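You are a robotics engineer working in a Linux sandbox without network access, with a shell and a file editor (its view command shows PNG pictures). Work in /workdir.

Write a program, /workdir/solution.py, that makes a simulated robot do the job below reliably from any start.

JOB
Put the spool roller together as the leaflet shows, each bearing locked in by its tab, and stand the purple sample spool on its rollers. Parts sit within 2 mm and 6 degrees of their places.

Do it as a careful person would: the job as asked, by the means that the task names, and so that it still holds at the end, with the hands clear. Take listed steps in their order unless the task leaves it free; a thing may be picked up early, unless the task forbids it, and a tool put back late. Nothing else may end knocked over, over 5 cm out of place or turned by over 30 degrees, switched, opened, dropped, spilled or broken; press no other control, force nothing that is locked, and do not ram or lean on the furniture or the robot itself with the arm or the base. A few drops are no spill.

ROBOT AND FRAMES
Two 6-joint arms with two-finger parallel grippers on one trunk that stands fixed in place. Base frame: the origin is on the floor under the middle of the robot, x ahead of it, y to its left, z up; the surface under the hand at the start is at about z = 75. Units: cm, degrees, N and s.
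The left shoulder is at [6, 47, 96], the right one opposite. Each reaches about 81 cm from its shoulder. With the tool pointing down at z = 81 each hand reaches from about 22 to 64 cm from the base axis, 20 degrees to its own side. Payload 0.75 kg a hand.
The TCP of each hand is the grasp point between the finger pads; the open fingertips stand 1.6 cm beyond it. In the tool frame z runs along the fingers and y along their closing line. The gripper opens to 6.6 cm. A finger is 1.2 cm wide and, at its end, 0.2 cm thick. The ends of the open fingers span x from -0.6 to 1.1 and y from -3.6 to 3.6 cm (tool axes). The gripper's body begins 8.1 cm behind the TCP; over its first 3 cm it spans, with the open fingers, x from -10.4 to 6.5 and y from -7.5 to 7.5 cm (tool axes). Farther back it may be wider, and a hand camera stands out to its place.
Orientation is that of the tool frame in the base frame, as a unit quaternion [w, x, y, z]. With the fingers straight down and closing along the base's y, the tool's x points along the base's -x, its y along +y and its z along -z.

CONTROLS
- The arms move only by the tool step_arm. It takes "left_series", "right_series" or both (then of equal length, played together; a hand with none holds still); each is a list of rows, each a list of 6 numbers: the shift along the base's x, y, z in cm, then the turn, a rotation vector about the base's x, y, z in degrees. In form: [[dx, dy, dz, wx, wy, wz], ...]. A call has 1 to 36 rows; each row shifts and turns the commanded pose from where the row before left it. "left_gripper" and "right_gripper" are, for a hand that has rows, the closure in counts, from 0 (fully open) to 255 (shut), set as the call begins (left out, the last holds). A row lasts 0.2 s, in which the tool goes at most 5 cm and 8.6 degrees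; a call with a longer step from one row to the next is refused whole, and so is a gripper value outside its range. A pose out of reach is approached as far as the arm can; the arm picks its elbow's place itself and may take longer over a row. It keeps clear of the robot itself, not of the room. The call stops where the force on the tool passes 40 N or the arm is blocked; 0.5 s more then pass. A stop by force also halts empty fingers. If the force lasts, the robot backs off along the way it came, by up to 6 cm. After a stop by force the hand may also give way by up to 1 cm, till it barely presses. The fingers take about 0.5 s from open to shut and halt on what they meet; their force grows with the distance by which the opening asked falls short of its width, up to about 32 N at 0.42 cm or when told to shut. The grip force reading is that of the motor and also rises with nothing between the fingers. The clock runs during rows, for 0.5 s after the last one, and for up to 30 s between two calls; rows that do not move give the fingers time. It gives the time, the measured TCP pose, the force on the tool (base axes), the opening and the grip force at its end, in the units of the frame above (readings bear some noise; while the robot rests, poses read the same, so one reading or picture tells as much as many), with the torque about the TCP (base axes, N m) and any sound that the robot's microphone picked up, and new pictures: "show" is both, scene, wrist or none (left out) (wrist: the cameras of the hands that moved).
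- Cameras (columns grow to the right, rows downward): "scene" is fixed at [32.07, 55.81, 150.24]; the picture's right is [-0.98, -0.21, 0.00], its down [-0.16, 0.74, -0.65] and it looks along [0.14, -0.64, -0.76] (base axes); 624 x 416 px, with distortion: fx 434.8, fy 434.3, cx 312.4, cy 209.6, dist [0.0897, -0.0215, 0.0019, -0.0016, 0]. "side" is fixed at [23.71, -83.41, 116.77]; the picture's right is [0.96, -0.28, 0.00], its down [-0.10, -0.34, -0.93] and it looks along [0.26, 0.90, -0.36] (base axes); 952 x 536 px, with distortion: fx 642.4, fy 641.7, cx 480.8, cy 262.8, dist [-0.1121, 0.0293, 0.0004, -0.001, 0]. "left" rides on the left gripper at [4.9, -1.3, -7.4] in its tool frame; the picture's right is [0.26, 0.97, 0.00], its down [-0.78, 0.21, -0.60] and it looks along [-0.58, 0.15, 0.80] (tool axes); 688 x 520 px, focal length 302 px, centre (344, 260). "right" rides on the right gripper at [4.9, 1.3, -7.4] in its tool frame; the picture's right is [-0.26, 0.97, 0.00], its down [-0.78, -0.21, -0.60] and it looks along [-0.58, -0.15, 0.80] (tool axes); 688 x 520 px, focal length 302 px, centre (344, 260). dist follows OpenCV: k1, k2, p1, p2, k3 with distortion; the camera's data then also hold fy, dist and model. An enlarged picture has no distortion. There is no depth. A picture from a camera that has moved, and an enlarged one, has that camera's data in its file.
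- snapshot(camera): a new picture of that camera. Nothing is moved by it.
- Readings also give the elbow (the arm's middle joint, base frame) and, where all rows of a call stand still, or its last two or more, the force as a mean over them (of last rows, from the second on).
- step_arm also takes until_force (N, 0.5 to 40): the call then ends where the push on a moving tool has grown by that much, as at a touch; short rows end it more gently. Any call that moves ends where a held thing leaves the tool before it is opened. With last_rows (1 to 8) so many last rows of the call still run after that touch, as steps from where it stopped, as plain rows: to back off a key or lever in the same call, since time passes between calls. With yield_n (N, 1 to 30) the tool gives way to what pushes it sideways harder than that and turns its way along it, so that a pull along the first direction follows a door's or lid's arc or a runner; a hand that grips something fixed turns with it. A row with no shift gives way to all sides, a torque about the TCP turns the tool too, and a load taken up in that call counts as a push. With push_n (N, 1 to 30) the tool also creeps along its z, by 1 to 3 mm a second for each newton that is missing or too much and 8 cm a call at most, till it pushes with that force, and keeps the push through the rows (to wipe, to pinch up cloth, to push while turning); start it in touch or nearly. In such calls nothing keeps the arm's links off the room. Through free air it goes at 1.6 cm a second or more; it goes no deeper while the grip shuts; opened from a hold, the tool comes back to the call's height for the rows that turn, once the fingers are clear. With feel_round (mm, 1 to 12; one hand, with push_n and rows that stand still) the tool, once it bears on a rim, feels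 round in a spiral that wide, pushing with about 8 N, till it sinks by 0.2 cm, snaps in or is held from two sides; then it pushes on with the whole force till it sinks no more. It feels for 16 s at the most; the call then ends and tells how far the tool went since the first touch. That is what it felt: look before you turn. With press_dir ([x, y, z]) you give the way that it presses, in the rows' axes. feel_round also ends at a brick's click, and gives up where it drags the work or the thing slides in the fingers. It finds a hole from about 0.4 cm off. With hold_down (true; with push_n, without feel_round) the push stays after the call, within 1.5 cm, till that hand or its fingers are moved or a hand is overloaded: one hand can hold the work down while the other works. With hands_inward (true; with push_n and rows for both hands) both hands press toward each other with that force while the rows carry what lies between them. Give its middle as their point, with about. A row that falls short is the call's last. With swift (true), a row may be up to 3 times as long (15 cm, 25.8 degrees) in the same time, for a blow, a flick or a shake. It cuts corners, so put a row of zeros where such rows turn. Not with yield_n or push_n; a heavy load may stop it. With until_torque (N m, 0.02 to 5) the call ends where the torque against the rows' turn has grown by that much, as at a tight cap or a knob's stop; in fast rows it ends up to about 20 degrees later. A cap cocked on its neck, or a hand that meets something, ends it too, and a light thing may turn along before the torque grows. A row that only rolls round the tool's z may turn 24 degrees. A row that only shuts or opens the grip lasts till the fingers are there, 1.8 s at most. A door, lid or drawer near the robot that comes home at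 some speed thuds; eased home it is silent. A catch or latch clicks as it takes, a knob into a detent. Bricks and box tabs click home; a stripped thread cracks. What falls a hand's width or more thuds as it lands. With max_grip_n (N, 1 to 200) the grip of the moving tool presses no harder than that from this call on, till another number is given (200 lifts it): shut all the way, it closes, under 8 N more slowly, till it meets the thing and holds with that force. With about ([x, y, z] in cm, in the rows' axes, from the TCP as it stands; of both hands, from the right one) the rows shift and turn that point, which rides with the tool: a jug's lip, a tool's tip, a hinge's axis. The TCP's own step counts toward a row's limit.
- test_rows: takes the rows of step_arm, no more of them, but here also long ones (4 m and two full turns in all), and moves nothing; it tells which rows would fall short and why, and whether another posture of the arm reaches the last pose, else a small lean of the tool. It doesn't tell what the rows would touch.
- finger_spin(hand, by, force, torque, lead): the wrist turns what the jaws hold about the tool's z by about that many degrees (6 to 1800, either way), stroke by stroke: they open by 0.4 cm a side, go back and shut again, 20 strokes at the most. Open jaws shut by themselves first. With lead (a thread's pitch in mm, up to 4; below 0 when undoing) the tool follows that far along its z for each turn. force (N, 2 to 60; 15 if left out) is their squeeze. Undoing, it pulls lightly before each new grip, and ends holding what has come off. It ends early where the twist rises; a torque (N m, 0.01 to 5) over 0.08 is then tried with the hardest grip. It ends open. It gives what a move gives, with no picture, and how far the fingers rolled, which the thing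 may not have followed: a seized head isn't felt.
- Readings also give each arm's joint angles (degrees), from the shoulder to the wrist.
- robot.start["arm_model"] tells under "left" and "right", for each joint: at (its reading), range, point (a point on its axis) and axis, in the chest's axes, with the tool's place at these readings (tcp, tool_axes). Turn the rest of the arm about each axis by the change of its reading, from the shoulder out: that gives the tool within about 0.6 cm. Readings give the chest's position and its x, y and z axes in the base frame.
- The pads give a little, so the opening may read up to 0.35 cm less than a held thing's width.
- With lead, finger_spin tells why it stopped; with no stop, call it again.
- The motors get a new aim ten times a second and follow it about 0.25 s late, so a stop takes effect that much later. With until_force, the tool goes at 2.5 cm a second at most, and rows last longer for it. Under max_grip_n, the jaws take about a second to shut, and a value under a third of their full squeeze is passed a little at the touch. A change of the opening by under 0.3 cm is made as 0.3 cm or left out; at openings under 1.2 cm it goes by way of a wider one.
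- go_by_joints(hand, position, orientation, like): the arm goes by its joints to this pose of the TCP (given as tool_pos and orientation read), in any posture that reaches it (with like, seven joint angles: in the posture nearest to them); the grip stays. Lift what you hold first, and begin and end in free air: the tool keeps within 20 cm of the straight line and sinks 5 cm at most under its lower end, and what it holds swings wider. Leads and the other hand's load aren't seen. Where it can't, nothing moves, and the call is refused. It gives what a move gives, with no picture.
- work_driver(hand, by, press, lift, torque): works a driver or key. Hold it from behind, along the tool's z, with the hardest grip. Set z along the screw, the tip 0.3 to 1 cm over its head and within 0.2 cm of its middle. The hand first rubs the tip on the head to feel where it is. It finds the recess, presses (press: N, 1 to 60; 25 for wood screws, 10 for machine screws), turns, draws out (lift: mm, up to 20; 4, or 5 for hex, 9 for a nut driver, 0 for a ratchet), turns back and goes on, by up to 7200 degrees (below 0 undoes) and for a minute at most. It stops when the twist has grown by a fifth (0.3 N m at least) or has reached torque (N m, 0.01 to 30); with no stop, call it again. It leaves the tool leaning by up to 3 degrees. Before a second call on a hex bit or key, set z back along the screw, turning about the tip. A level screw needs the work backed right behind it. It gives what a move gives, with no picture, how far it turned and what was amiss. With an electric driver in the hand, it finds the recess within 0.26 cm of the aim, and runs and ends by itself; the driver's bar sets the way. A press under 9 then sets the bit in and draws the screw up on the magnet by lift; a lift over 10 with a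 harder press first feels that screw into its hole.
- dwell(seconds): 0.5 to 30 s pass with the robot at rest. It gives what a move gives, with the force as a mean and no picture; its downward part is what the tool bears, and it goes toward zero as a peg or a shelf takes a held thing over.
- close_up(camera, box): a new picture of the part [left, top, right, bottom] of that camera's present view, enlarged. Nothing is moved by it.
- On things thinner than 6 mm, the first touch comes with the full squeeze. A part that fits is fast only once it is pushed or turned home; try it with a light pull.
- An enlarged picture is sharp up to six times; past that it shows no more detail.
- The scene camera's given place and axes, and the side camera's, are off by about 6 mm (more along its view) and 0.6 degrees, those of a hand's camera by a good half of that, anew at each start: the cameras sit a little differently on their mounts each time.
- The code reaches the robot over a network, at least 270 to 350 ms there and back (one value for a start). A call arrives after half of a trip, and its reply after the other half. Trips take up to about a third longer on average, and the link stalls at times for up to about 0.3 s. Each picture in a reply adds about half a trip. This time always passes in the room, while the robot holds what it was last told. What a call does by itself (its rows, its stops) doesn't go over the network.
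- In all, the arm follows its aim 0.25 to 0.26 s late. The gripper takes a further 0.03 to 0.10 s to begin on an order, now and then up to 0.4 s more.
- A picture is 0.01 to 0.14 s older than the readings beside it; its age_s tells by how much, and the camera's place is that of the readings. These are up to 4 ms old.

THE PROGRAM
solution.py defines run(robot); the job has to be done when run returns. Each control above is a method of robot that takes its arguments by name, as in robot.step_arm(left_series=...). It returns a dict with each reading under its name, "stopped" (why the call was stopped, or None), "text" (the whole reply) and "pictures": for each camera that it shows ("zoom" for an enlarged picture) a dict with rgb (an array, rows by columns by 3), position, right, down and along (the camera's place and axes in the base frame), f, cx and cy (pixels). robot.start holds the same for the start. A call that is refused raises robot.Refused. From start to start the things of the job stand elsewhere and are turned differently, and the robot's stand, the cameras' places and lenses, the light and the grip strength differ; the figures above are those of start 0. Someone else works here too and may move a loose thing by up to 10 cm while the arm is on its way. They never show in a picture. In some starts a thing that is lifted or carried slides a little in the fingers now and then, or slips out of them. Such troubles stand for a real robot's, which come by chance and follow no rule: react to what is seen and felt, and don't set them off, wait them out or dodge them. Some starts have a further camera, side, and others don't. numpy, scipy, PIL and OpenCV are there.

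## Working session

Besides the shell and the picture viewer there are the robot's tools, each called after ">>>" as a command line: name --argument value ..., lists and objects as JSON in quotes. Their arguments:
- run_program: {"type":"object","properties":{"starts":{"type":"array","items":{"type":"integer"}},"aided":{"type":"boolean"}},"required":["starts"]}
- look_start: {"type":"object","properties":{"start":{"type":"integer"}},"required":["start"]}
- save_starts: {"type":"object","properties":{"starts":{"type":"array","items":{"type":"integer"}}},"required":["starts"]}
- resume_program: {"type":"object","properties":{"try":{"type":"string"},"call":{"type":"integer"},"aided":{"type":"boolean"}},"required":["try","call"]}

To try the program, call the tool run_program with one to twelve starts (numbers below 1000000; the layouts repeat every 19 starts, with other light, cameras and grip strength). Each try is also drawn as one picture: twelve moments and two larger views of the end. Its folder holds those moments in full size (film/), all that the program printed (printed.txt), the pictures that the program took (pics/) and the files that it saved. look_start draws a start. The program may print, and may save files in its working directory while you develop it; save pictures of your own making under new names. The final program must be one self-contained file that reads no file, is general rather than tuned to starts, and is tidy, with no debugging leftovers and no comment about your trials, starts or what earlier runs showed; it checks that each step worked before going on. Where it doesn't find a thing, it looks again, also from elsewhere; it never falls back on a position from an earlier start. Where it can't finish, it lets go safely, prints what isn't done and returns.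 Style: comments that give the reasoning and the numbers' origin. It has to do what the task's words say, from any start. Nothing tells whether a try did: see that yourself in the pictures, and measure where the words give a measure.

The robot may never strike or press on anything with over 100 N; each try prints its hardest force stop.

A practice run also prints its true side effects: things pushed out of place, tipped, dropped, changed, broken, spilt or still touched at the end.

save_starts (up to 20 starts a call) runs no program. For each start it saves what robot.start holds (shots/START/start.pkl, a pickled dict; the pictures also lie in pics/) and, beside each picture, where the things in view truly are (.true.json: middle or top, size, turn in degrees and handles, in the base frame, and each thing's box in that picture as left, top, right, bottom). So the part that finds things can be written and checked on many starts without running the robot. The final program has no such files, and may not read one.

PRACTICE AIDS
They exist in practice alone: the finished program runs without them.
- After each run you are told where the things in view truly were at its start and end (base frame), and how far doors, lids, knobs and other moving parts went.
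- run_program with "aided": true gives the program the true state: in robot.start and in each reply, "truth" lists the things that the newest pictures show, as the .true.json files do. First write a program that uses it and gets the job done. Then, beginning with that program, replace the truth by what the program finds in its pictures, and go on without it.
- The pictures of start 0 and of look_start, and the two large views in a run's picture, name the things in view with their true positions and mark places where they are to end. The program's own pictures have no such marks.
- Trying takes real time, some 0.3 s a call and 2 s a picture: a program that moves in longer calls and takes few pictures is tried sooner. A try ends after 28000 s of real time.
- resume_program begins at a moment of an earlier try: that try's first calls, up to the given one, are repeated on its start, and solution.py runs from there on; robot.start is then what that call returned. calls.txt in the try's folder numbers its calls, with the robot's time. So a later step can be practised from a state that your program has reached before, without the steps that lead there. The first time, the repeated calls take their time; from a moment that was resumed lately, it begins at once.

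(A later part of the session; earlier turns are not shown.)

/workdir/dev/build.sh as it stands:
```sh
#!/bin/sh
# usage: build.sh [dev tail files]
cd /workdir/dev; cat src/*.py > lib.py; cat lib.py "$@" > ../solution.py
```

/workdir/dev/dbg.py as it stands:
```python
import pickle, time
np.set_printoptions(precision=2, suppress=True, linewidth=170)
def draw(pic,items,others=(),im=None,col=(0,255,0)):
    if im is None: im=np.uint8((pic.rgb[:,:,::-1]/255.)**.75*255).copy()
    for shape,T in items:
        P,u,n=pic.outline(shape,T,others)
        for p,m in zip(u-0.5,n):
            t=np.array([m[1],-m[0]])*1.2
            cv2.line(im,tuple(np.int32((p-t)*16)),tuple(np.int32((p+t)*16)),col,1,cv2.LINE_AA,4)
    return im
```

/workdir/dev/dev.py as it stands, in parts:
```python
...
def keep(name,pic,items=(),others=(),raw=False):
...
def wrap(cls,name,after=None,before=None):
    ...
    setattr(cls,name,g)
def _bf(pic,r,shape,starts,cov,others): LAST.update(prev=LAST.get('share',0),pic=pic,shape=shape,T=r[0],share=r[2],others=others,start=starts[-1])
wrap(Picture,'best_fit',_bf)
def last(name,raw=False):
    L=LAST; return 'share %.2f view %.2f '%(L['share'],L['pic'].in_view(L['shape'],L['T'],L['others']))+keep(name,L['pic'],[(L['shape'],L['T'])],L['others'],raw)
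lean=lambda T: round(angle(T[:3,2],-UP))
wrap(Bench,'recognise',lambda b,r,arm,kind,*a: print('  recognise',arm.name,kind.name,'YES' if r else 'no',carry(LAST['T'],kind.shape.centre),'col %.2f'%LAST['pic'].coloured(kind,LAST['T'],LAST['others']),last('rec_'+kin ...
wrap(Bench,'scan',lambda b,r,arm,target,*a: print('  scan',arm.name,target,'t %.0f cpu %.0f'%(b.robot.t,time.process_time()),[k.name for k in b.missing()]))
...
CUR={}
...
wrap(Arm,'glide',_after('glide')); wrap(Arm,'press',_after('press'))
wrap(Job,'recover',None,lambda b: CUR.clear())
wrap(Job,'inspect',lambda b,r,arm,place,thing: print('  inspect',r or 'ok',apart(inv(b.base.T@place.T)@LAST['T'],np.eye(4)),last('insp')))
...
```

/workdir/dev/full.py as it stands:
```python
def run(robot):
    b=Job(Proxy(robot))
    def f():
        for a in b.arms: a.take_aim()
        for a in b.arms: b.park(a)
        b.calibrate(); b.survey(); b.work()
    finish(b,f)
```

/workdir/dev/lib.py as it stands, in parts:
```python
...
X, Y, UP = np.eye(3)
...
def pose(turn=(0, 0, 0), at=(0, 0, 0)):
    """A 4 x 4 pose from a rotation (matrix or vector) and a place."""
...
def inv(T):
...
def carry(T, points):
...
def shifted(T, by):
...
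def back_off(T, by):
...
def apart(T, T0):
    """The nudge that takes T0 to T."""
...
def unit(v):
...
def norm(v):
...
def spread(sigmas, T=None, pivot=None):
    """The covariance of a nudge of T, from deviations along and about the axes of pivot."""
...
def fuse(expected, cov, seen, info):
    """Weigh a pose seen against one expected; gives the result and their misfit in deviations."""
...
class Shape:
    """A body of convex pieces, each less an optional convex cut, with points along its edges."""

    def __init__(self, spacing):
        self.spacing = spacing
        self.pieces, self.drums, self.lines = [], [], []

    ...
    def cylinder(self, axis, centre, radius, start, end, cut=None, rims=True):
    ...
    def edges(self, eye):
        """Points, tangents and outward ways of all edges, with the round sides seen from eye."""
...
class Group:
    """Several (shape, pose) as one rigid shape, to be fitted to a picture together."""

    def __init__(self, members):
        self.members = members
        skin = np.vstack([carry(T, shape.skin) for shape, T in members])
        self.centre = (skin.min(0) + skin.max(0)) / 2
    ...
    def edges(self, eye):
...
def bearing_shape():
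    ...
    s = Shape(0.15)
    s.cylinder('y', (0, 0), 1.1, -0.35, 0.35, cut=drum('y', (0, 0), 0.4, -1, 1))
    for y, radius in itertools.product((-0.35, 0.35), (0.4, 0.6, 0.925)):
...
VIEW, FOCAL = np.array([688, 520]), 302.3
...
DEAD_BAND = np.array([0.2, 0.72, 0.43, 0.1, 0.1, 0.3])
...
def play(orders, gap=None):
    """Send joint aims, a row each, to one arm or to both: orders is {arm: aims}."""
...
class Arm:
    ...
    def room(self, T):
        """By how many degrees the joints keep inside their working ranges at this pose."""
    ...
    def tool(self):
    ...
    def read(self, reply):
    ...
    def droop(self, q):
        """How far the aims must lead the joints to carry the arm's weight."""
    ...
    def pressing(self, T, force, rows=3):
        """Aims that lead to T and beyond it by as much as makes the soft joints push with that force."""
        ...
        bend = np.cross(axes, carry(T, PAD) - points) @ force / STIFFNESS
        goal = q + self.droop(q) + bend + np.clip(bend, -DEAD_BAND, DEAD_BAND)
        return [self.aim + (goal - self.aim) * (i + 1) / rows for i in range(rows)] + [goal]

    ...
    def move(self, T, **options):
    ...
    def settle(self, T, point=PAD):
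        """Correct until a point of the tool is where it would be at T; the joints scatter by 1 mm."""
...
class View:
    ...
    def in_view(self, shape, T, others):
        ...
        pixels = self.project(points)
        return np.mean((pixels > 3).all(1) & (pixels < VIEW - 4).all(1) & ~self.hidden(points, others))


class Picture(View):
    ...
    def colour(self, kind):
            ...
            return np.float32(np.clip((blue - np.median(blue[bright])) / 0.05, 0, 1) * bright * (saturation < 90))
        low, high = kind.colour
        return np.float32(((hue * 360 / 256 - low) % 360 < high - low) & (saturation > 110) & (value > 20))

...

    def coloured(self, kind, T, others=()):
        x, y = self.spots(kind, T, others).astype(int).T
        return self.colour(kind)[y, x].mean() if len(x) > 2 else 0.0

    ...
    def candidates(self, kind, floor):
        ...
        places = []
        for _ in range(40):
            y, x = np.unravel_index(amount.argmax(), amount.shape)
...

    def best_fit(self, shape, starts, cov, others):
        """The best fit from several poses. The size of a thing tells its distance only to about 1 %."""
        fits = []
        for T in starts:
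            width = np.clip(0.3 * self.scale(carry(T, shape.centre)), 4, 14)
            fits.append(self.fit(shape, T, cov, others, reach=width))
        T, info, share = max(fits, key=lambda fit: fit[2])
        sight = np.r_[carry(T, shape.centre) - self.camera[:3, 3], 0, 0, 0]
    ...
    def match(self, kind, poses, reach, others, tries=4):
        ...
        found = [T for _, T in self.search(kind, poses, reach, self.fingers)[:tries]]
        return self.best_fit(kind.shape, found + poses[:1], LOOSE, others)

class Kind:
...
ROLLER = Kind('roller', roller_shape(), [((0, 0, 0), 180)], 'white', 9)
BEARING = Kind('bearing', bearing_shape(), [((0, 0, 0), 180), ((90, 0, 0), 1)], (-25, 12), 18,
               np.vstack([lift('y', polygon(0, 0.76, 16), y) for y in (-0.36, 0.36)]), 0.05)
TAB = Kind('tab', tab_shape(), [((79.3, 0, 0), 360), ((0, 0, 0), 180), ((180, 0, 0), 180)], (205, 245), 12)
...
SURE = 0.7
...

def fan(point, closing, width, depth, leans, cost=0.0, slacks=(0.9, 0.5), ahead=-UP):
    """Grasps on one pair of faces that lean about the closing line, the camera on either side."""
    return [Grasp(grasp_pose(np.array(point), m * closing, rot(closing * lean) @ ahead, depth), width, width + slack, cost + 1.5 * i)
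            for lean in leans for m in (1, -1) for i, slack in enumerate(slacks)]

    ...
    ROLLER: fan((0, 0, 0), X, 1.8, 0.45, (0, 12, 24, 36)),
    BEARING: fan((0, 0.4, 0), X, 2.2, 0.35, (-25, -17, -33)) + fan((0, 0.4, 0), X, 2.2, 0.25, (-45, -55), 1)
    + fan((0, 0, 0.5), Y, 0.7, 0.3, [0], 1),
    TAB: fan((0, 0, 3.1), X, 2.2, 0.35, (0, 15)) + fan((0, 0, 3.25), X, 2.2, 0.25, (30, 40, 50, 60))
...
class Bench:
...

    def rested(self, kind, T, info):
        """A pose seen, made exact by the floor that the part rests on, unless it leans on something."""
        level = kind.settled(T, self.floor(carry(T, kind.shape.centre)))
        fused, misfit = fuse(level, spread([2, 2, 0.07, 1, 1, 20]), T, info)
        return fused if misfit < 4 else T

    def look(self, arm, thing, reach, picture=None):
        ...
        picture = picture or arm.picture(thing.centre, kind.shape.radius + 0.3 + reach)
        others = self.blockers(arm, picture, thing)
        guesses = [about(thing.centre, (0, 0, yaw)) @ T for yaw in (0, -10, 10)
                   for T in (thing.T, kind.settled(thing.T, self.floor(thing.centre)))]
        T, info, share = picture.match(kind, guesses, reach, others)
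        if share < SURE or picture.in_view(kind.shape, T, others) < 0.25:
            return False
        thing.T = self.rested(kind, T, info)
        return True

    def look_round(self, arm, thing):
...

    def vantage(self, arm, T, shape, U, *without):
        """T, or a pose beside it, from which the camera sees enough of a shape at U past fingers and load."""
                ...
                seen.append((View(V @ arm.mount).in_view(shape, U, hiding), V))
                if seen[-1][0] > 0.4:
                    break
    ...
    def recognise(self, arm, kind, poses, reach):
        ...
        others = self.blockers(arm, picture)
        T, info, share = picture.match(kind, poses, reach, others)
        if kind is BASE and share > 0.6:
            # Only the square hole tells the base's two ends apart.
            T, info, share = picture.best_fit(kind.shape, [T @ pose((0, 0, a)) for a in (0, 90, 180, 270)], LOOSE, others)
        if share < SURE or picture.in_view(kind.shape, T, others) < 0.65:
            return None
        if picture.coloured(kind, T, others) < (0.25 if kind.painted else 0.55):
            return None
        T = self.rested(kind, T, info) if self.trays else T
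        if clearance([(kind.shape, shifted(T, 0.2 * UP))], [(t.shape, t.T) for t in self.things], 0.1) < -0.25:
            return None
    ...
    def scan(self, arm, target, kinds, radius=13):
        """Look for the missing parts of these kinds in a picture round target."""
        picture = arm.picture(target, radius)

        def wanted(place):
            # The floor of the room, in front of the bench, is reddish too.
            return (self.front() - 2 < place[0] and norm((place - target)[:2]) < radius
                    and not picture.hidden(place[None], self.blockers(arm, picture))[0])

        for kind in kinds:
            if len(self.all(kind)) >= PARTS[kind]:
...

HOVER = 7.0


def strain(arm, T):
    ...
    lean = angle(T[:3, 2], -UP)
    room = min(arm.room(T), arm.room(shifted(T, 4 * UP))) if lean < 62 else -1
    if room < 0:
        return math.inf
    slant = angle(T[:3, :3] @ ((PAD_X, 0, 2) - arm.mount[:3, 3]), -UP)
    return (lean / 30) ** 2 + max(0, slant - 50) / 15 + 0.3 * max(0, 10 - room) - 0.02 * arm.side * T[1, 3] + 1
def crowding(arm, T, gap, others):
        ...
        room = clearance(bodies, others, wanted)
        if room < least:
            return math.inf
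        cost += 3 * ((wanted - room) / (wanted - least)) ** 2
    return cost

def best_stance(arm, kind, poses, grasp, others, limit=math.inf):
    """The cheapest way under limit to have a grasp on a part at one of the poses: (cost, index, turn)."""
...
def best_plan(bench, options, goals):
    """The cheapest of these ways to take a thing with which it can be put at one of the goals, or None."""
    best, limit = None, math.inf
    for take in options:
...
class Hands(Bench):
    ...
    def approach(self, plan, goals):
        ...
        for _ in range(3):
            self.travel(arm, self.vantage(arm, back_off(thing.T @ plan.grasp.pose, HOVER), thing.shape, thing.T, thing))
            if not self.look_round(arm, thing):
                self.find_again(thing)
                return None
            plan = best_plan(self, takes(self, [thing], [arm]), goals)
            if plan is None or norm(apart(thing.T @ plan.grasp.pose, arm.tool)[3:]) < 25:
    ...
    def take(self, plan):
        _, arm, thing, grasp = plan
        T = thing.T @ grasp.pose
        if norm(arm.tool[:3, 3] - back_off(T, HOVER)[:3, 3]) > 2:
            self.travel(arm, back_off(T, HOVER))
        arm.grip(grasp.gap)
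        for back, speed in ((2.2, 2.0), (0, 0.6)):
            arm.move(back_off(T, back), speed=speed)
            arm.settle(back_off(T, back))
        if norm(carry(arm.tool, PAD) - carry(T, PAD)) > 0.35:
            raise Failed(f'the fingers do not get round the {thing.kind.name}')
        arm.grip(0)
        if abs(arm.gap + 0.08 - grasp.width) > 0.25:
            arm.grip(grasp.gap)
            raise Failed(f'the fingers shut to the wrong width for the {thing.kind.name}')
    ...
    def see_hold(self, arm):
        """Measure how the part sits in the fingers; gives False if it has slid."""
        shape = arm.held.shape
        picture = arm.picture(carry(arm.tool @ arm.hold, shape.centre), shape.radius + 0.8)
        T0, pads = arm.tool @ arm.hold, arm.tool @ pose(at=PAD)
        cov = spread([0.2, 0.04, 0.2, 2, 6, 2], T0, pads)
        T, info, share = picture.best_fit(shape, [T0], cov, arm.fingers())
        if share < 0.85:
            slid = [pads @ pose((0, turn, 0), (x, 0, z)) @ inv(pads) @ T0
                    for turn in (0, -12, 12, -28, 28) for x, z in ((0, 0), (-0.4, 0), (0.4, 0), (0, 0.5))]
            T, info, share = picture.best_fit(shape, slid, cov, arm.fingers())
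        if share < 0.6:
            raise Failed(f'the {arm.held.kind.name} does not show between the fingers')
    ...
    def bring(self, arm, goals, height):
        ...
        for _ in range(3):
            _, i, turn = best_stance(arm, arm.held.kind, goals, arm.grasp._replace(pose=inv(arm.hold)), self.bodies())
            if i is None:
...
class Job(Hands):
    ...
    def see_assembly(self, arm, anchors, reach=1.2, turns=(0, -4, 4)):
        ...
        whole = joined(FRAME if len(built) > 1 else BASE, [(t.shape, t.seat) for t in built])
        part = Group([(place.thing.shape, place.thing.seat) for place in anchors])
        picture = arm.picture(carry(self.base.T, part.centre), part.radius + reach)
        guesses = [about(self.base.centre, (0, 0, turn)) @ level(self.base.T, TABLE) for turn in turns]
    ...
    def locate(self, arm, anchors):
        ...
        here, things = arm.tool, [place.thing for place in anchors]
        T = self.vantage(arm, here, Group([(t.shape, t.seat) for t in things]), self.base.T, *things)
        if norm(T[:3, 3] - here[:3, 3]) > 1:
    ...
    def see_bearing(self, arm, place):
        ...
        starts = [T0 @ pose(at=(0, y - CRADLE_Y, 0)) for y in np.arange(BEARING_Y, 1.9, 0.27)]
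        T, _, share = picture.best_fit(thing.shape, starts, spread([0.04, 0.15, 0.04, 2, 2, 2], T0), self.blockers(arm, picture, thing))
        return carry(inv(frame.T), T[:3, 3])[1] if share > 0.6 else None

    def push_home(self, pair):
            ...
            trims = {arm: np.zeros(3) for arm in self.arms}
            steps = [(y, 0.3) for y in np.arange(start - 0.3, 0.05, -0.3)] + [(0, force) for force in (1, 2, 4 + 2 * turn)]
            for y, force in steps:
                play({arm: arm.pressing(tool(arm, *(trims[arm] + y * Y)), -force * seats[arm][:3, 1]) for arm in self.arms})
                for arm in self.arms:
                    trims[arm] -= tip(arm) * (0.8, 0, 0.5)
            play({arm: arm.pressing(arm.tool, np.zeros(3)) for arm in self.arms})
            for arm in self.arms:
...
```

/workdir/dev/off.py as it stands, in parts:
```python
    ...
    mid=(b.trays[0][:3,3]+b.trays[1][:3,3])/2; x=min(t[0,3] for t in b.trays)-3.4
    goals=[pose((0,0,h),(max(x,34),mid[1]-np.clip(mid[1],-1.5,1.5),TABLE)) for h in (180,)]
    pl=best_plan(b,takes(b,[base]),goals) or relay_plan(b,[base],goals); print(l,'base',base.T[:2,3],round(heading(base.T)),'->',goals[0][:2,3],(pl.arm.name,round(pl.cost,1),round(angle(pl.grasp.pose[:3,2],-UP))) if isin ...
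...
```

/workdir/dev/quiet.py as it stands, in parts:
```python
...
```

View /tmp/m.png

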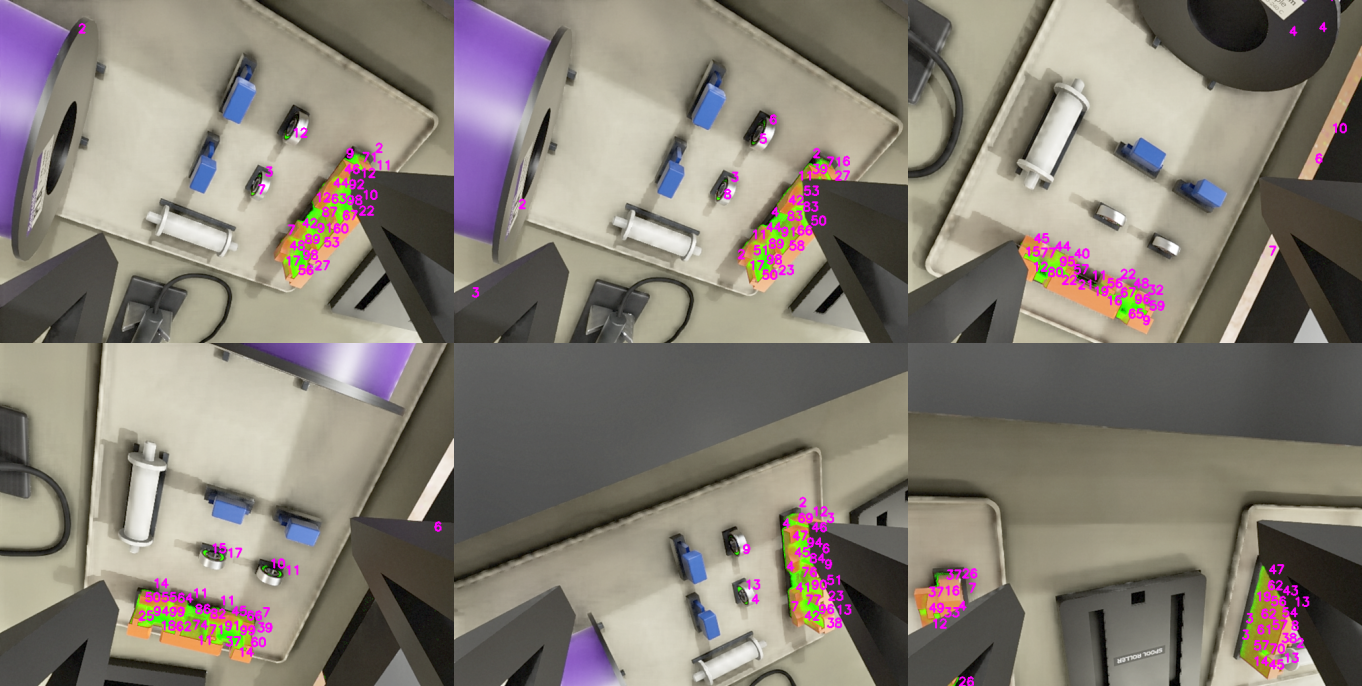

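```bash
cd /workdir/dev; cat > ed.py <<'EOF'
import sys
def sub(name,old,new,count=1):
    import glob
    p,=glob.glob(f'/workdir/dev/src/{name}*.py') if name[0].isdigit() else [f'/workdir/dev/{name}']
    s=open(p).read()
    assert s.count(old)>=1,(name,old[:70])
    assert count==0 or s.count(old)==count,(name,s.count(old),old[:70])
    open(p,'w').write(s.replace(old,new))
EOF
python3 - <<'EOF'
from ed import sub
# shapes: face axis
sub('20','''    """A body of convex pieces, each less an optional convex cut, with points along its edges."""

''','''    """A body of convex pieces, each less an optional convex cut, with points along its edges."""

    face = None

''')
sub('20','''    """Several (shape, pose) as one rigid shape, to be fitted to a picture together."""

''','''    """Several (shape, pose) as one rigid shape, to be fitted to a picture together."""

    face = None

''')
sub('20','''    s.cylinder('y', (0, 0), 1.1, -0.35, 0.35, cut''','''    s.face = Y
    s.cylinder('y', (0, 0), 1.1, -0.35, 0.35, cut''')
sub('40','''        return np.mean((pixels > 3).all(1) & (pixels < VIEW - 4).all(1) & ~self.hidden(points, others))
''','''        share = np.mean((pixels > 3).all(1) & (pixels < VIEW - 4).all(1) & ~self.hidden(points, others))
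        if shape.face is None:
            return share
        # Seen edge on, a bearing is a mirror between two lines; its face shows well from 25 degrees on.
        return share * min(1.0, abs(T[:3, :3] @ shape.face @ unit(T[:3, 3] - self.camera[:3, 3])) / 0.42)
''')
sub('40','''        low, high = kind.colour
''','''        if kind.colour == 'red':
            # A seal is so dark in the shade that only a lead of red over equal green and blue is left.
            red, green, blue = cv2.split(smooth.astype(np.float32))
            return np.clip((red - green - 1.5 * np.abs(green - blue) - 1) / (0.35 * red + 4), 0, 1)
        low, high = kind.colour
''')
sub('40','for _ in range(40):','for _ in range(120):')
sub('40','''    def best_fit(self, shape, starts, cov, others):
        """The best fit from several poses. The size of a thing tells its distance only to about 1 %."""
        fits = []
''','''    def best_fit(self, kind, starts, cov, others):
        """The best fit from several poses. The size of a thing tells its distance only to about 1 %."""
        shape, fits = kind.shape, []
''')
sub('40','key=lambda fit: fit[2])','key=lambda fit: fit[2] + 0.3 * self.coloured(kind, fit[0], others))')
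sub('40','return self.best_fit(kind.shape, found + poses[:1], LOOSE, others)','''return self.best_fit(kind, found + poses[:1], LOOSE, others)

    def shows(self, kind, T, share, others, view):
        """Whether a fit is to be believed: by its edges, its colour and how much of the part is in view."""
        return (share >= SURE and self.in_view(kind.shape, T, others) >= view
                and self.coloured(kind, T, others) >= (0.25 if kind.painted else 0.5))''')
sub('50',"((90, 0, 0), 1)], (-25, 12), 18,","((90, 0, 0), 1)], 'red', 18,")
sub('50',"for y in (-0.36, 0.36)]), 0.05)","for y in (-0.36, 0.36)]), 0.04)")
sub('50','''    BEARING: fan((0, 0.4, 0), X, 2.2, 0.35, (-25, -17, -33)) + fan((0, 0.4, 0), X, 2.2, 0.25, (-45, -55), 1)
    + fan((0, 0, 0.5), Y, 0.7, 0.3, [0], 1),''','''    BEARING: fan((0, 0.4, 0), X, 2.2, 0.35, (-25, -32), flipped=5) + fan((0, 0.4, 0), X, 2.2, 0.25, (-45, -55), 2)
    + fan((0, 0, 0.5), Y, 0.7, 0.3, [0], 1),''')
sub('50','''slacks=(0.9, 0.5), ahead=-UP):''','''slacks=(0.9, 0.5), ahead=-UP, flipped=0.0):''')
sub('50','''width, width + slack, cost + 1.5 * i)''','''width, width + slack,
                  cost + 1.5 * i + flipped * (m < 0))''')
# cell
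sub('70','''    def rested(self, kind, T, info):
        """A pose seen, made exact by the floor that the part rests on, unless it leans on something."""
        level = kind.settled(T, self.floor(carry(T, kind.shape.centre)))
        fused, misfit = fuse(level, spread([2, 2, 0.07, 1, 1, 20]), T, info)
        return fused if misfit < 4 else T
''','''    def rested(self, kind, picture, fit, others):
        """A pose seen, made exact by the floor that the part rests on, unless it leans on something."""
        T, info, share = fit
        middle = carry(T, kind.shape.centre)
        resting = kind.settled(T, self.floor(middle))
        fused, misfit = fuse(resting, spread([2, 2, 0.07, 1, 1, 20]), T, info)
        if misfit < 4:
            return fused
        low = carry(resting, kind.shape.centre)
        resting = shifted(resting, picture.on_level(picture.project(middle), low[2]) - low)
        fitted, _, fitting = picture.fit(kind.shape, resting, spread([0.3, 0.3, 0.003, 0.1, 0.1, 5]), others, 6)
        return fitted if fitting > share - 0.08 or middle[2] < low[2] - 0.5 else T
''')
sub('70','''        T, info, share = picture.match(kind, guesses, reach, others)
        if share < SURE or picture.in_view(kind.shape, T, others) < 0.25:
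            return False
        thing.T = self.rested(kind, T, info)
        return True
''','''        T, _, share = fit = picture.match(kind, guesses, reach, others)
        if not picture.shows(kind, T, share, others, 0.35):
            return False
        thing.T = self.rested(kind, picture, fit, others)
        return True
''')
sub('70','''    def vantage(self, arm, T, shape, U, *without):''','''    def vantage(self, arm, T, shape, U, enough, *without):''')
sub('70','if seen[-1][0] > 0.4:','if seen[-1][0] > enough:')
sub('70','''        T, info, share = picture.match(kind, poses, reach, others)
        if kind is BASE and share > 0.6:
            # Only the square hole tells the base's two ends apart.
            T, info, share = picture.best_fit(kind.shape, [T @ pose((0, 0, a)) for a in (0, 90, 180, 270)], LOOSE, others)
        if share < SURE or picture.in_view(kind.shape, T, others) < 0.65:
            return None
        if picture.coloured(kind, T, others) < (0.25 if kind.painted else 0.55):
            return None
        T = self.rested(kind, T, info) if self.trays else T
''','''        T, _, share = fit = picture.match(kind, poses, reach, others)
        if kind is BASE and share > 0.6:
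            # Only the square hole tells the base's two ends apart.
            T, _, share = fit = picture.best_fit(kind, [T @ pose((0, 0, a)) for a in (0, 90, 180, 270)], LOOSE, others)
        if not picture.shows(kind, T, share, others, 0.55 if kind is BEARING else 0.65):
            return None
        T = self.rested(kind, picture, fit, others) if self.trays else T
''')
sub('70','''        picture = arm.picture(target, radius)

        def wanted(place):
            # The floor of the room, in front of the bench, is reddish too.
            return (self.front() - 2 < place[0] and norm((place - target)[:2]) < radius
                    and not picture.hidden(place[None], self.blockers(arm, picture))[0])
''','''        picture = arm.picture(target, radius)
        hands = self.blockers(arm, picture, *self.things)

        def wanted(place):
            # The floor of the room, in front of the bench, is reddish too.
            return (self.front() - 2 < place[0] and norm((place - target)[:2]) < radius
                    and not picture.hidden(place[None], [(t.shape, t.T) for t in self.things] + hands)[0])
''')
# planner margins
sub('80','''HOVER = 7.0
''','''HOVER = 7.0
BARRED = 100.0
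''')
sub('80','''    room = min(arm.room(T), arm.room(shifted(T, 4 * UP))) if lean < 62 else -1
    if room < 0:
        return math.inf
''','''    room = min(arm.room(T), arm.room(shifted(T, 4 * UP)), 4 * (62 - lean)) if lean < 67 else -99
    if room < 0:
        return BARRED * (1 - room / 8)
''')
sub('80','''        if room < least:
            return math.inf
''','''        if room < least:
            return BARRED * (1 + (least - room) / (least + 0.12))
''')
sub('80','grasp, others, limit=math.inf):','grasp, others, limit=BARRED):')
sub('80','best, limit = None, math.inf','best, limit = None, BARRED')
sub('30','''        goal = q + self.droop(q) + bend + np.clip(bend, -DEAD_BAND, DEAD_BAND)
''','''        goal = q + self.droop(q) + bend + DEAD_BAND * np.clip((q - self.q) / 0.1 + bend / DEAD_BAND, -1, 1)
''')
# hands
sub('85','''thing.shape, thing.T, thing))
            if not self.look_round(arm, thing):
                self.find_again(thing)
                return None
''','''thing.shape, thing.T, 0.75, thing))
            if not self.look_round(arm, thing):
                before = thing.centre
                self.find_again(thing)
                if norm(thing.centre - before) > 0.6:
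                    return None
''')
sub('85','''        T = thing.T @ grasp.pose
        if norm(arm.tool[:3, 3] - back_off(T, HOVER)[:3, 3]) > 2:
            self.travel(arm, back_off(T, HOVER))
        arm.grip(grasp.gap)
        for back, speed in ((2.2, 2.0), (0, 0.6)):
            arm.move(back_off(T, back), speed=speed)
            arm.settle(back_off(T, back))
''','''        T = thing.T @ grasp.pose
        if norm(arm.tool[:3, 3] - back_off(T, HOVER)[:3, 3]) > 2:
            self.travel(arm, back_off(T, HOVER))
        arm.grip(grasp.gap)
        arm.move(back_off(T, 2.2), speed=1.5)
        picture = arm.picture(thing.centre, thing.shape.radius + 0.8)
        if picture.coloured(thing.kind, thing.T, self.blockers(arm, picture, thing), 1.0) < 0.1 + 0.5 * (not thing.kind.painted):
            raise Failed(f'the {thing.kind.name} is no longer there')
        for back in (1.0, 0):
            arm.move(back_off(T, back), speed=0.5, rest=1)
            arm.settle(back_off(T, back))
''')
sub('40','''    def coloured(self, kind, T, others=()):
        x, y = self.spots(kind, T, others).astype(int).T
        return self.colour(kind)[y, x].mean() if len(x) > 2 else 0.0''','''    def coloured(self, kind, T, others=(), unseen=0.0):
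        x, y = self.spots(kind, T, others).astype(int).T
        return self.colour(kind)[y, x].mean() if len(x) > 2 else unseen''')
sub('85','''        shape = arm.held.shape
''','''        kind, shape = arm.held.kind, arm.held.shape
''')
sub('85','''        T, info, share = picture.best_fit(shape, [T0], cov, arm.fingers())
        if share < 0.85:
''','''        T, info, share = picture.best_fit(kind, [T0], cov, arm.fingers())
        if share < 0.8:
''')
sub('85','''            T, info, share = picture.best_fit(shape, slid, cov, arm.fingers())
''','''            other = picture.best_fit(kind, slid, cov, arm.fingers())
            if other[2] > share + 0.08:
                T, info, share = other
''')
sub('85','arm.grasp._replace(pose=inv(arm.hold)), self.bodies())','arm.grasp._replace(pose=inv(arm.hold)), self.bodies(), 2 * BARRED)')
# job
sub('90','''        part = Group([(place.thing.shape, place.thing.seat) for place in anchors])
        picture = arm.picture(carry(self.base.T, part.centre), part.radius + reach)''','''        part = joined(anchors[0].kind, [(place.thing.shape, place.thing.seat) for place in anchors])
        picture = arm.picture(carry(self.base.T, part.shape.centre), part.shape.radius + reach)''')
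sub('90','self.base.T, *things)','self.base.T, 0.4, *things)')
sub('90','''        T, _, share = picture.best_fit(thing.shape, starts, spread([0.04, 0.15, 0.04, 2, 2, 2], T0), self.blockers(arm, picture, thing))
        return carry(inv(frame.T), T[:3, 3])[1] if share > 0.6 else None''','''        others = self.blockers(arm, picture, thing)
        T, _, share = picture.best_fit(BEARING, starts, spread([0.04, 0.15, 0.04, 2, 2, 2], T0), others)
        return carry(inv(frame.T), T[:3, 3])[1] if picture.shows(BEARING, T, share, others, 0.3) else None''')
sub('90','''            steps = [(y, 0.3) for y in np.arange(start - 0.3, 0.05, -0.3)] + [(0, force) for force in (1, 2, 4 + 2 * turn)]
            for y, force in steps:
                play({arm: arm.pressing(tool(arm, *(trims[arm] + y * Y)), -force * seats[arm][:3, 1]) for arm in self.arms})
                for arm in self.arms:
                    trims[arm] -= tip(arm) * (0.8, 0, 0.5)
''','''            steps = [(y, 0.3) for y in np.arange(start - 0.3, 0.05, -0.3)] + [(-0.1, force) for force in (1, 2.5, 4, 5 + 3 * turn)]
            for y, force in steps:
                play({arm: arm.pressing(tool(arm, *(trims[arm] + y * Y)), -force * seats[arm][:3, 1]) for arm in self.arms})
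                print('     push %.2f' % y, force, [tip(arm) for arm in self.arms], [np.round(arm.force, 1) for arm in self.arms])  # DEV
                for arm in self.arms:
                    trims[arm] -= tip(arm) * (0.8, 0, 0.5)
''')
sub('dev.py',"def _bf(pic,r,shape,starts,cov,others): LAST.update(prev=LAST.get('share',0),pic=pic,shape=shape,","def _bf(pic,r,kind,starts,cov,others): LAST.update(prev=LAST.get('share',0),pic=pic,kind=kind,shape=kind.shape,")
sub('dev.py',"""'share %.2f view %.2f '%(L['share'],L['pic'].in_view(L['shape'],L['T'],L['others']))""","""'sh %.2f vw %.2f col %.2f '%(L['share'],L['pic'].in_view(L['shape'],L['T'],L['others']),L['pic'].coloured(L['kind'],L['T'],L['others']))""")
sub('dev.py',"""'col %.2f'%LAST['pic'].coloured(kind,LAST['T'],LAST['others']),last""","last")
sub('dev.py',"""wrap(Job,'recover',None,lambda b: CUR.clear())""","""wrap(Job,'recover',None,lambda b: (CUR.clear(),print('  recover',b.robot.n,[(round(a.gap,2),apart(inv(LAST['G'])@a.tool,np.eye(4))) for a in b.arms if a is LAST.get('taker')])))
wrap(Hands,'take',None,lambda b,p: LAST.update(G=p.thing.T@p.grasp.pose,taker=p.arm))
def _col(pic,r,kind,T,others=(),unseen=0.0):
    if unseen: print('  last look %.2f'%r,keep('lastlook',pic,[(kind.shape,T)],others))
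wrap(Picture,'coloured',_col)""")
sub('off.py','for h in (180,)]','for h in (0,)]')
EOF
./build.sh dbg.py quiet.py dev.py full.py; python3 off.py
```

```text
0 base [53.3 -4.4] 11 -> [43.7 -2.6] ('right', np.float64(4.3), 30)
    frR2(0/0) frL3(11/12) roR2(11/12) roL3(12/16) beL5(23/25) beR5(26/25) beR5(25/25) beL5(25/25) taL2(2/0) taL2(14/15) [relay r 14.8 w1.2 lean 35 to [ 51.7 -21.4] 1s] taR7(19/60) [relay r 11.5 w1.2 lean 23 to [ 51.7 -21.4] 1s] taR7(29/50) guL2(15/15) spR2(15/15) 8s
1 base [54.6  7. ] 169 -> [41.3  4.9] ('left', np.float64(5.5), 15)
    frL2(0/0) frR3(11/12) roL2(0/0) roR3(11/26) beL5(23/25) beR6(25/25) beL5(24/25) beR6(25/25) taL1(2/0) taL1(2/0) taR2(0/0) [relay r 12.7 w1.2 lean 23 to [ 41.2 -12. ] 1s] taR8(19/60) guL1(0/0) spR8(30/30) 7s
2 base [62.8 -7.5] 16 -> [46.1 -6.1] ('right', np.float64(7.0), 42)
    frR2(0/0) frL5(20/20) roR2(0/0) roL6(24/26) beR5(25/25) beL5(24/25) beL6(25/25) beR8(25/25) taR1(1/0) taL2(13/15) taL4(29/30) [relay r 12.6 w1.2 lean 23 to [ 54.5 -26. ] 1s] taR7(19/60) guL3(15/15) spR2(15/15) 6s
3 base [35.9 -4.4] 1 -> [34.  -3.5] ('right', np.float64(2.1), 0)
    frR2(0/0) frL2(0/0) roR2(0/0) roL2(0/12) beL5(24/25) beR5(25/25) beR6(26/25) beL6(26/25) taR2(2/0) taL2(0/0) taL2(2/0) [relay r 13.9 w1.2 lean 36 to [ 26.7 -34.7] 1s] taR8(39/40) guL2(0/0) spR1(0/0) 8s
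4 base [45.1 -7.1] 171 -> [42.5 -7.6] ('right', np.float64(1.9), 0)
    frR1(0/0) frL5(20/20) roR2(12/0) roL5(24/26) beR5(25/25) beL5(24/25) beL5(25/25) beR6(25/25) taL2(14/15) taL4(29/30) taR7(19/60) [relay r 11.5 w2.2 lean 26 to [ 49.7 -27.3] 1s] taR8(19/60) guL3(15/15) spR1(0/0) 7s
6 base [52.5 -3.9] -92 -> [42.9 -3.3] ('relay', (np.float64(7.470196240579941), array([44.3, -7.8]), 180.0))
    frR2(0/0) frL3(11/12) roR2(0/0) roL3(12/26) beR5(25/25) beL5(22/25) beL5(24/25) [relay l 11.9 w0.7 lean 1 to [40.5 12.5] 8s] beR9(27/25) taR2(3/0) taL2(2/0) taL2(14/15) [relay r 11.7 w2.2 lean 26 to [ 48.  -21.9] 1s] taR8(19/60) guL2(15/15) spR2(15/15) 16s
7 base [49.7 -4.7] 162 -> [47.9 -2.9] ('relay', (np.float64(15.848139531780308), array([49.3, -4.4]), 90.0))
    frR3(11/12) frL4(19/20) roR2(0/12) roL4(12/26) beL5(21/25) beR6(27/25) beL6(25/25) beR6(28/25) taR2(0/0) taL2(11/15) taL4(29/30) [relay r 16.5 w1.2 lean 21 to [ 50.1 -21.7] 1s] taR7(19/60) guL2(15/15) spR6(30/30) 7s
8 base [43.  -0.6] -3 -> [34.  0.] ('right', np.float64(2.8), 15)
    frR2(0/0) frL2(0/0) roR2(0/0) roL2(0/0) beL5(24/25) beR6(27/25) beL5(24/25) beR6(25/25) taR2(2/0) taL2(2/0) taL2(2/0) taR8(38/40) guL2(0/0) spR1(0/0) 7s
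11 base [55.8  5.8] -73 -> [42.1  4. ] ('left', np.float64(5.4), 30)
    frL2(0/0) frR3(11/12) roL2(0/0) roR3(12/26) beL5(23/25) beR5(24/25) beL5(24/25) beR6(23/25) taL1(1/0) taL1(2/0) taR2(2/0) taR6(28/50) guL1(1/0) spR6(30/30) 6s
12 base [ 36.3 -10.7] -10 -> [34.  -8.5] ('right', np.float64(1.8), 0)
    frR1(0/0) frR2(0/0) roR1(0/0) roL3(11/16) beR5(24/25) beL6(24/25) beR5(24/25) [relay r 9.0 w0.7 lean 24 to [31.2  7.2] 5s] beL6(25/25) taL2(0/0) taL2(15/15) taR5(28/50) taR6(28/50) guL2(14/15) spR1(0/0) 14s
13 base [50.8 -0.1] -5 -> [43.7  0. ] ('left', np.float64(5.7), 30)
    frL2(0/0) frR2(0/0) roR2(12/12) roL2(12/16) beL5(24/25) beR5(24/25) beL5(24/25) beR5(24/25) taL2(1/0) taR2(1/0) taL2(13/15) [relay r 11.6 w1.2 lean 22 to [ 45.9 -16.8] 1s] taR7(19/60) guL2(1/0) spR6(30/30) 7s
14 base [ 47.7 -10.7] 3 -> [42.8 -7.1] ('right', np.float64(1.9), 0)
    frR2(0/0) frL5(19/20) roR1(0/0) roL5(24/26) beR5(22/25) beL5(23/25) beR5(22/25) beL6(26/25) taR1(0/0) taL2(14/15) taL4(29/30) [relay r 18.8 w2.2 lean 41 to [ 39.2 -26.1] 1s] taR7(29/50) guL2(14/15) spR1(0/0) 7s
15 base [43.1 -9.6] 1 -> [34.  -8.1] ('right', np.float64(1.9), 0)
    frR1(0/0) frR3(12/12) roR2(0/0) roL3(12/16) beR5(24/25) beL5(23/25) beL5(24/25) beR6(24/25) taR1(0/0) taL2(0/0) taL2(12/15) [relay r 13.6 w1.2 lean 22 to [ 35.1 -25.8] 1s] taR7(29/50) guL2(14/15) spR1(0/0) 9s
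16 base [56.6 -4.4] 4 -> [44.7 -3.6] ('right', np.float64(6.0), 30)
    frR2(0/0) frL4(11/12) roR2(0/0) roL3(11/26) beR5(25/25) beL6(25/25) beR5(25/25) beL6(27/25) taR2(2/0) taL2(10/15) taL4(29/30) taR6(28/50) guL2(15/15) spR2(15/15) 6s
```

>>> run_program --starts '[9,10,8,0,11,1]'

```text
start 9: the program ran to its end; ended at 1219 s after 624 calls; force stops 0; side effects: none; picture: runs/020_start9/film.png
truly, at the start (base frame, cm): roller base middle [35.3, -0.3, 75.7], turned -85.0 degrees; side frame middle [32.7, 12.9, 77.9], turned 88.0 degrees; roller middle [39.1, 21.0, 76.7], turned -92.0 degrees; small bearing middle [27.8, 18.4, 76.5], turned -92.0 degrees; locking tab middle [27.5, 23.2, 77.2], turned -92.0 degrees; small bearing middle [32.8, 18.2, 76.5], turned -92.0 degrees; locking tab middle [33.0, 23.0, 77.2], turned -92.0 degrees; side frame middle [32.0, -15.2, 77.9], turned -91.0 degrees; roller middle [38.1, -23.7, 76.7], turned -91.0 degrees; small bearing middle [26.9, -20.4, 76.5], turned -91.0 degrees; locking tab middle [26.3, -25.2, 77.2], turned -91.0 degrees; small bearing middle [31.9, -20.5, 76.5], turned -91.0 degrees; locking tab middle [31.8, -25.3, 77.2], turned -91.0 degrees; filament guide middle [33.3, 33.2, 77.7], turned -92.0 degrees; sample spool middle [31.7, -36.3, 82.0], turned -91.0 degrees; spool tray middle [31.8, -27.5, 75.6], turned -91.0 degrees
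truly, at the end (base frame, cm): roller base middle [34.1, -1.3, 75.7], turned -83.0 degrees; side frame middle [33.5, 2.9, 77.9], turned 97.0 degrees; roller middle [37.1, -0.9, 78.8], turned -83.0 degrees; small bearing middle [36.6, 2.9, 78.8], turned 97.0 degrees; locking tab middle [30.5, 2.7, 80.0], turned -83.0 degrees; small bearing middle [30.6, 2.1, 78.8], turned -83.0 degrees; locking tab middle [36.5, 3.4, 80.0], turned -83.0 degrees; side frame middle [34.6, -5.6, 77.9], turned -83.0 degrees; roller middle [31.1, -1.7, 78.8], turned 97.0 degrees; small bearing middle [37.6, -4.8, 78.8], turned 97.0 degrees; locking tab middle [37.6, -5.3, 80.0], turned -83.0 degrees; small bearing middle [31.6, -5.5, 78.8], turned 97.0 degrees; locking tab middle [31.7, -6.1, 80.0], turned 97.0 degrees; filament guide middle [28.5, -2.0, 77.7], turned 97.0 degrees; sample spool middle [34.1, -1.3, 85.5], turned 97.0 degrees; spool tray middle [31.1, -27.8, 75.6], turned -90.0 degrees

start 10: the program ran to its end; ended at 2028 s after 1123 calls; force stops 1, the hardest at 40 N; side effects: none; picture: runs/020_start10/film.png
truly, at the start (base frame, cm): roller base middle [52.9, -7.8, 75.7], turned 165.0 degrees; side frame middle [48.6, 7.3, 77.9], turned 90.0 degrees; roller middle [54.7, 15.7, 76.7], turned -90.0 degrees; small bearing middle [43.5, 12.6, 76.5], turned -90.0 degrees; locking tab middle [43.0, 17.4, 77.2], turned -90.0 degrees; small bearing middle [48.5, 12.6, 76.5], turned -90.0 degrees; locking tab middle [48.5, 17.4, 77.2], turned -90.0 degrees; side frame middle [46.8, -24.2, 77.9], turned -90.0 degrees; roller middle [53.0, -32.5, 76.7], turned -90.0 degrees; small bearing middle [41.8, -29.5, 76.5], turned -90.0 degrees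; locking tab middle [41.3, -34.3, 77.2], turned -90.0 degrees; small bearing middle [46.8, -29.5, 76.5], turned -90.0 degrees; locking tab middle [46.8, -34.3, 77.2], turned -90.0 degrees; filament guide middle [48.5, 27.6, 77.7], turned -90.0 degrees; sample spool middle [46.7, -46.3, 82.0], turned -86.0 degrees; roller tray middle [48.5, 19.6, 75.6], turned -90.0 degrees
truly, at the end (base frame, cm): roller base middle [40.7, -2.0, 75.7], turned -107.0 degrees; side frame middle [41.9, 2.1, 77.9], turned 73.0 degrees; roller middle [37.8, -1.1, 78.8], turned -107.0 degrees; small bearing middle [43.8, 14.7, 76.5], turned -92.0 degrees; locking tab middle [43.5, 19.5, 77.2], turned -91.0 degrees; small bearing middle [38.9, 2.5, 78.8], turned -107.0 degrees; locking tab middle [48.9, 19.4, 77.2], turned -92.0 degrees; side frame middle [39.4, -6.1, 77.9], turned -107.0 degrees; roller middle [43.5, -2.9, 78.8], turned 73.0 degrees; small bearing middle [36.7, -4.8, 78.8], turned 73.0 degrees; locking tab middle [40.5, -34.5, 77.2], turned -89.0 degrees; small bearing middle [36.5, -5.5, 78.8], turned 73.0 degrees; locking tab middle [46.0, -34.4, 77.2], turned -88.0 degrees; filament guide middle [49.3, 29.6, 77.7], turned -92.0 degrees; sample spool middle [46.4, -46.2, 82.0], turned -86.0 degrees; spool tray middle [46.1, -36.6, 75.6], turned -88.0 degrees
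truly, parts that move: brass insert slides from 0 (shut) to 3 (open) mm: 0 at the start, 0 to 0 on the way, 0 at the end

start 8: the program ran to its end; ended at 1418 s after 734 calls; force stops 0; side effects: none; picture: runs/020_start8/film.png
truly, at the start (base frame, cm): roller base middle [43.4, -0.5, 75.7], turned -92.0 degrees; side frame middle [34.6, 12.4, 77.9], turned 91.0 degrees; roller middle [40.7, 20.9, 76.7], turned -89.0 degrees; small bearing middle [29.5, 17.7, 76.5], turned -89.0 degrees; locking tab middle [28.9, 22.5, 77.2], turned -89.0 degrees; small bearing middle [34.5, 17.8, 76.5], turned -89.0 degrees; locking tab middle [34.4, 22.6, 77.2], turned -89.0 degrees; side frame middle [36.8, -14.2, 77.9], turned -90.0 degrees; roller middle [43.0, -22.5, 76.7], turned -90.0 degrees; small bearing middle [31.8, -19.5, 76.5], turned -90.0 degrees; locking tab middle [31.3, -24.3, 77.2], turned -90.0 degrees; small bearing middle [39.3, -20.9, 76.5], turned 76.0 degrees; locking tab middle [33.9, -29.0, 75.9], turned 160.0 degrees; filament guide middle [34.2, 32.8, 77.7], turned -89.0 degrees; sample spool middle [36.9, -35.3, 82.0], turned -90.0 degrees; spool tray middle [36.8, -26.5, 75.6], turned -90.0 degrees
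truly, at the end (base frame, cm): roller base middle [34.2, 0.1, 75.7], turned -89.0 degrees; side frame middle [34.2, 4.4, 77.9], turned 91.0 degrees; roller middle [31.2, 0.1, 78.8], turned -89.0 degrees; small bearing middle [31.2, 3.9, 78.8], turned 91.0 degrees; locking tab middle [31.2, 4.5, 80.0], turned -89.0 degrees; small bearing middle [37.2, 4.0, 78.8], turned 91.0 degrees; locking tab middle [37.2, 4.5, 80.0], turned -89.0 degrees; side frame middle [34.3, -4.2, 77.9], turned -89.0 degrees; roller middle [37.2, 0.2, 78.8], turned 91.0 degrees; small bearing middle [37.3, -3.8, 78.8], turned 91.0 degrees; locking tab middle [31.3, -4.3, 80.0], turned -89.0 degrees; locking tab middle [53.8, -4.0, 75.5], turned 163.0 degrees; filament guide middle [33.8, 33.3, 77.7], turned -90.0 degrees; sample spool middle [37.0, -35.3, 82.0], turned -90.0 degrees; spool tray middle [37.1, -26.4, 75.6], turned -91.0 degrees; roller tray middle [33.9, 25.3, 75.6], turned -90.0 degrees

start 0: the program ran to its end; ended at 1735 s after 875 calls; force stops 0; side effects: none; picture: runs/020_start0/film.png
truly, at the start (base frame, cm): roller base middle [52.6, -4.0, 75.7], turned -78.0 degrees; side frame middle [47.2, 10.9, 77.9], turned 91.0 degrees; roller middle [53.2, 19.4, 76.7], turned -89.0 degrees; small bearing middle [42.0, 16.1, 76.5], turned -89.0 degrees; locking tab middle [41.4, 20.9, 77.2], turned -89.0 degrees; small bearing middle [47.0, 16.3, 76.5], turned -89.0 degrees; locking tab middle [46.9, 21.1, 77.2], turned -89.0 degrees; side frame middle [46.5, -18.5, 77.9], turned -93.0 degrees; roller middle [53.3, -31.1, 76.7], turned -123.0 degrees; small bearing middle [42.8, -22.0, 76.5], turned -51.0 degrees; locking tab middle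 [42.3, -33.4, 75.9], turned 32.0 degrees; small bearing middle [46.3, -23.8, 76.5], turned -93.0 degrees; locking tab middle [46.4, -33.1, 75.9], turned -10.0 degrees; filament guide middle [46.7, 31.3, 77.7], turned -89.0 degrees; sample spool middle [45.5, -39.6, 82.0], turned -93.0 degrees; spool tray middle [45.9, -30.8, 75.6], turned -93.0 degrees
truly, at the end (base frame, cm): roller base middle [42.7, -2.7, 75.7], turned -90.0 degrees; side frame middle [42.7, 1.6, 77.9], turned 90.0 degrees; roller middle [39.7, -2.7, 78.8], turned -90.0 degrees; small bearing middle [39.7, 1.1, 78.8], turned -90.0 degrees; locking tab middle [41.2, 21.1, 77.2], turned -89.0 degrees; small bearing middle [45.6, 1.1, 78.8], turned -90.0 degrees; locking tab middle [46.7, 21.3, 77.2], turned -89.0 degrees; side frame middle [42.7, -7.0, 77.9], turned -90.0 degrees; roller middle [45.7, -2.7, 78.8], turned 90.0 degrees; small bearing middle [39.7, -6.6, 78.8], turned 90.0 degrees; locking tab middle [42.0, -33.7, 75.9], turned 32.0 degrees; small bearing middle [45.7, -6.5, 78.8], turned -90.0 degrees; locking tab middle [45.7, -7.0, 80.0], turned 90.0 degrees; filament guide middle [46.5, 31.5, 77.7], turned -89.0 degrees; sample spool middle [45.4, -39.9, 82.0], turned -92.0 degrees; spool tray middle [45.7, -31.1, 75.6], turned -92.0 degrees

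start 11: the program ran to its end; ended at 2089 s after 1080 calls; force stops 0; side effects: none; picture: runs/020_start11/film.png
truly, at the start (base frame, cm): roller base middle [55.5, 5.1, 75.7], turned -163.0 degrees; side frame middle [45.4, 19.0, 77.9], turned 90.0 degrees; roller middle [51.7, 27.3, 76.7], turned -90.0 degrees; small bearing middle [40.4, 24.4, 76.5], turned -90.0 degrees; locking tab middle [40.0, 29.2, 77.2], turned -90.0 degrees; small bearing middle [45.4, 24.4, 76.5], turned -90.0 degrees; locking tab middle [45.5, 29.2, 77.2], turned -90.0 degrees; side frame middle [46.8, -9.2, 77.9], turned -90.0 degrees; roller middle [53.0, -17.5, 76.7], turned -90.0 degrees; small bearing middle [41.8, -14.5, 76.5], turned -90.0 degrees; locking tab middle [44.4, -23.6, 75.9], turned 140.0 degrees; small bearing middle [46.8, -14.5, 76.5], turned -90.0 degrees; locking tab middle [46.8, -19.3, 77.2], turned -90.0 degrees; filament guide middle [45.5, 39.4, 77.7], turned -90.0 degrees; sample spool middle [46.9, -30.3, 82.0], turned -90.0 degrees; roller tray middle [45.5, 31.4, 75.6], turned -90.0 degrees
truly, at the end (base frame, cm): roller base middle [41.6, 3.5, 75.7], turned -91.0 degrees; side frame middle [41.7, 7.8, 77.9], turned 89.0 degrees; roller middle [38.6, 3.6, 78.8], turned -90.0 degrees; small bearing middle [40.4, 24.4, 76.5], turned -90.0 degrees; locking tab middle [40.0, 29.2, 77.2], turned -90.0 degrees; small bearing middle [45.4, 24.4, 76.5], turned -90.0 degrees; locking tab middle [45.5, 29.2, 77.2], turned -90.0 degrees; side frame middle [41.6, -0.7, 77.9], turned -91.0 degrees; roller middle [44.6, 3.5, 78.8], turned -91.0 degrees; small bearing middle [38.6, -0.2, 78.8], turned 89.0 degrees; locking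 tab middle [44.3, -24.0, 75.9], turned 141.0 degrees; small bearing middle [38.6, 7.4, 78.8], turned -90.0 degrees; locking tab middle [46.8, -19.7, 77.2], turned -90.0 degrees; filament guide middle [45.5, 39.4, 77.7], turned -90.0 degrees; sample spool middle [46.8, -30.7, 82.0], turned -89.0 degrees; roller tray middle [45.5, 31.4, 75.6], turned -90.0 degrees

start 1: the program ran to its end; ended at 1760 s after 855 calls; force stops 0; side effects: none; picture: runs/020_start1/film.png
truly, at the start (base frame, cm): roller base middle [55.2, 6.9, 75.7], turned 79.0 degrees; side frame middle [45.3, 22.1, 77.9], turned 88.0 degrees; roller middle [51.8, 30.2, 76.7], turned -92.0 degrees; small bearing middle [40.5, 27.6, 76.5], turned -92.0 degrees; locking tab middle [40.2, 32.4, 77.2], turned -92.0 degrees; small bearing middle [45.5, 27.4, 76.5], turned -92.0 degrees; locking tab middle [45.7, 32.2, 77.2], turned -92.0 degrees; side frame middle [46.4, -9.5, 77.9], turned -86.0 degrees; roller middle [53.1, -17.5, 76.7], turned -86.0 degrees; small bearing middle [41.7, -15.2, 76.5], turned -86.0 degrees; locking tab middle [41.6, -20.0, 77.2], turned -86.0 degrees; small bearing middle [45.7, -16.8, 76.5], turned 98.0 degrees; locking tab middle [48.8, -24.0, 75.9], turned -21.0 degrees; filament guide middle [46.0, 42.4, 77.7], turned -92.0 degrees; sample spool middle [47.9, -30.6, 82.0], turned -86.0 degrees; roller tray middle [45.7, 34.4, 75.6], turned -92.0 degrees
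truly, at the end (base frame, cm): roller base middle [41.0, 4.1, 75.7], turned 89.0 degrees; side frame middle [41.1, 8.4, 77.9], turned 89.0 degrees; roller middle [44.0, 4.1, 78.8], turned -90.0 degrees; small bearing middle [44.0, 7.9, 78.8], turned -91.0 degrees; locking tab middle [38.1, 8.5, 80.0], turned -91.0 degrees; small bearing middle [38.0, 8.0, 78.8], turned -91.0 degrees; locking tab middle [44.1, 8.4, 80.0], turned -91.0 degrees; side frame middle [41.0, -0.2, 77.9], turned -90.0 degrees; roller middle [38.0, 4.2, 78.8], turned -90.0 degrees; small bearing middle [44.0, 0.1, 78.8], turned 90.0 degrees; locking tab middle [38.0, -0.3, 80.0], turned -90.0 degrees; small bearing middle [38.0, 0.2, 78.8], turned -90.0 degrees; locking tab middle [43.4, -12.6, 75.9], turned 0.0 degrees; filament guide middle [45.3, 42.7, 77.7], turned -93.0 degrees; sample spool middle [47.5, -30.8, 82.0], turned -85.0 degrees; roller tray middle [44.9, 34.7, 75.6], turned -93.0 degrees
```

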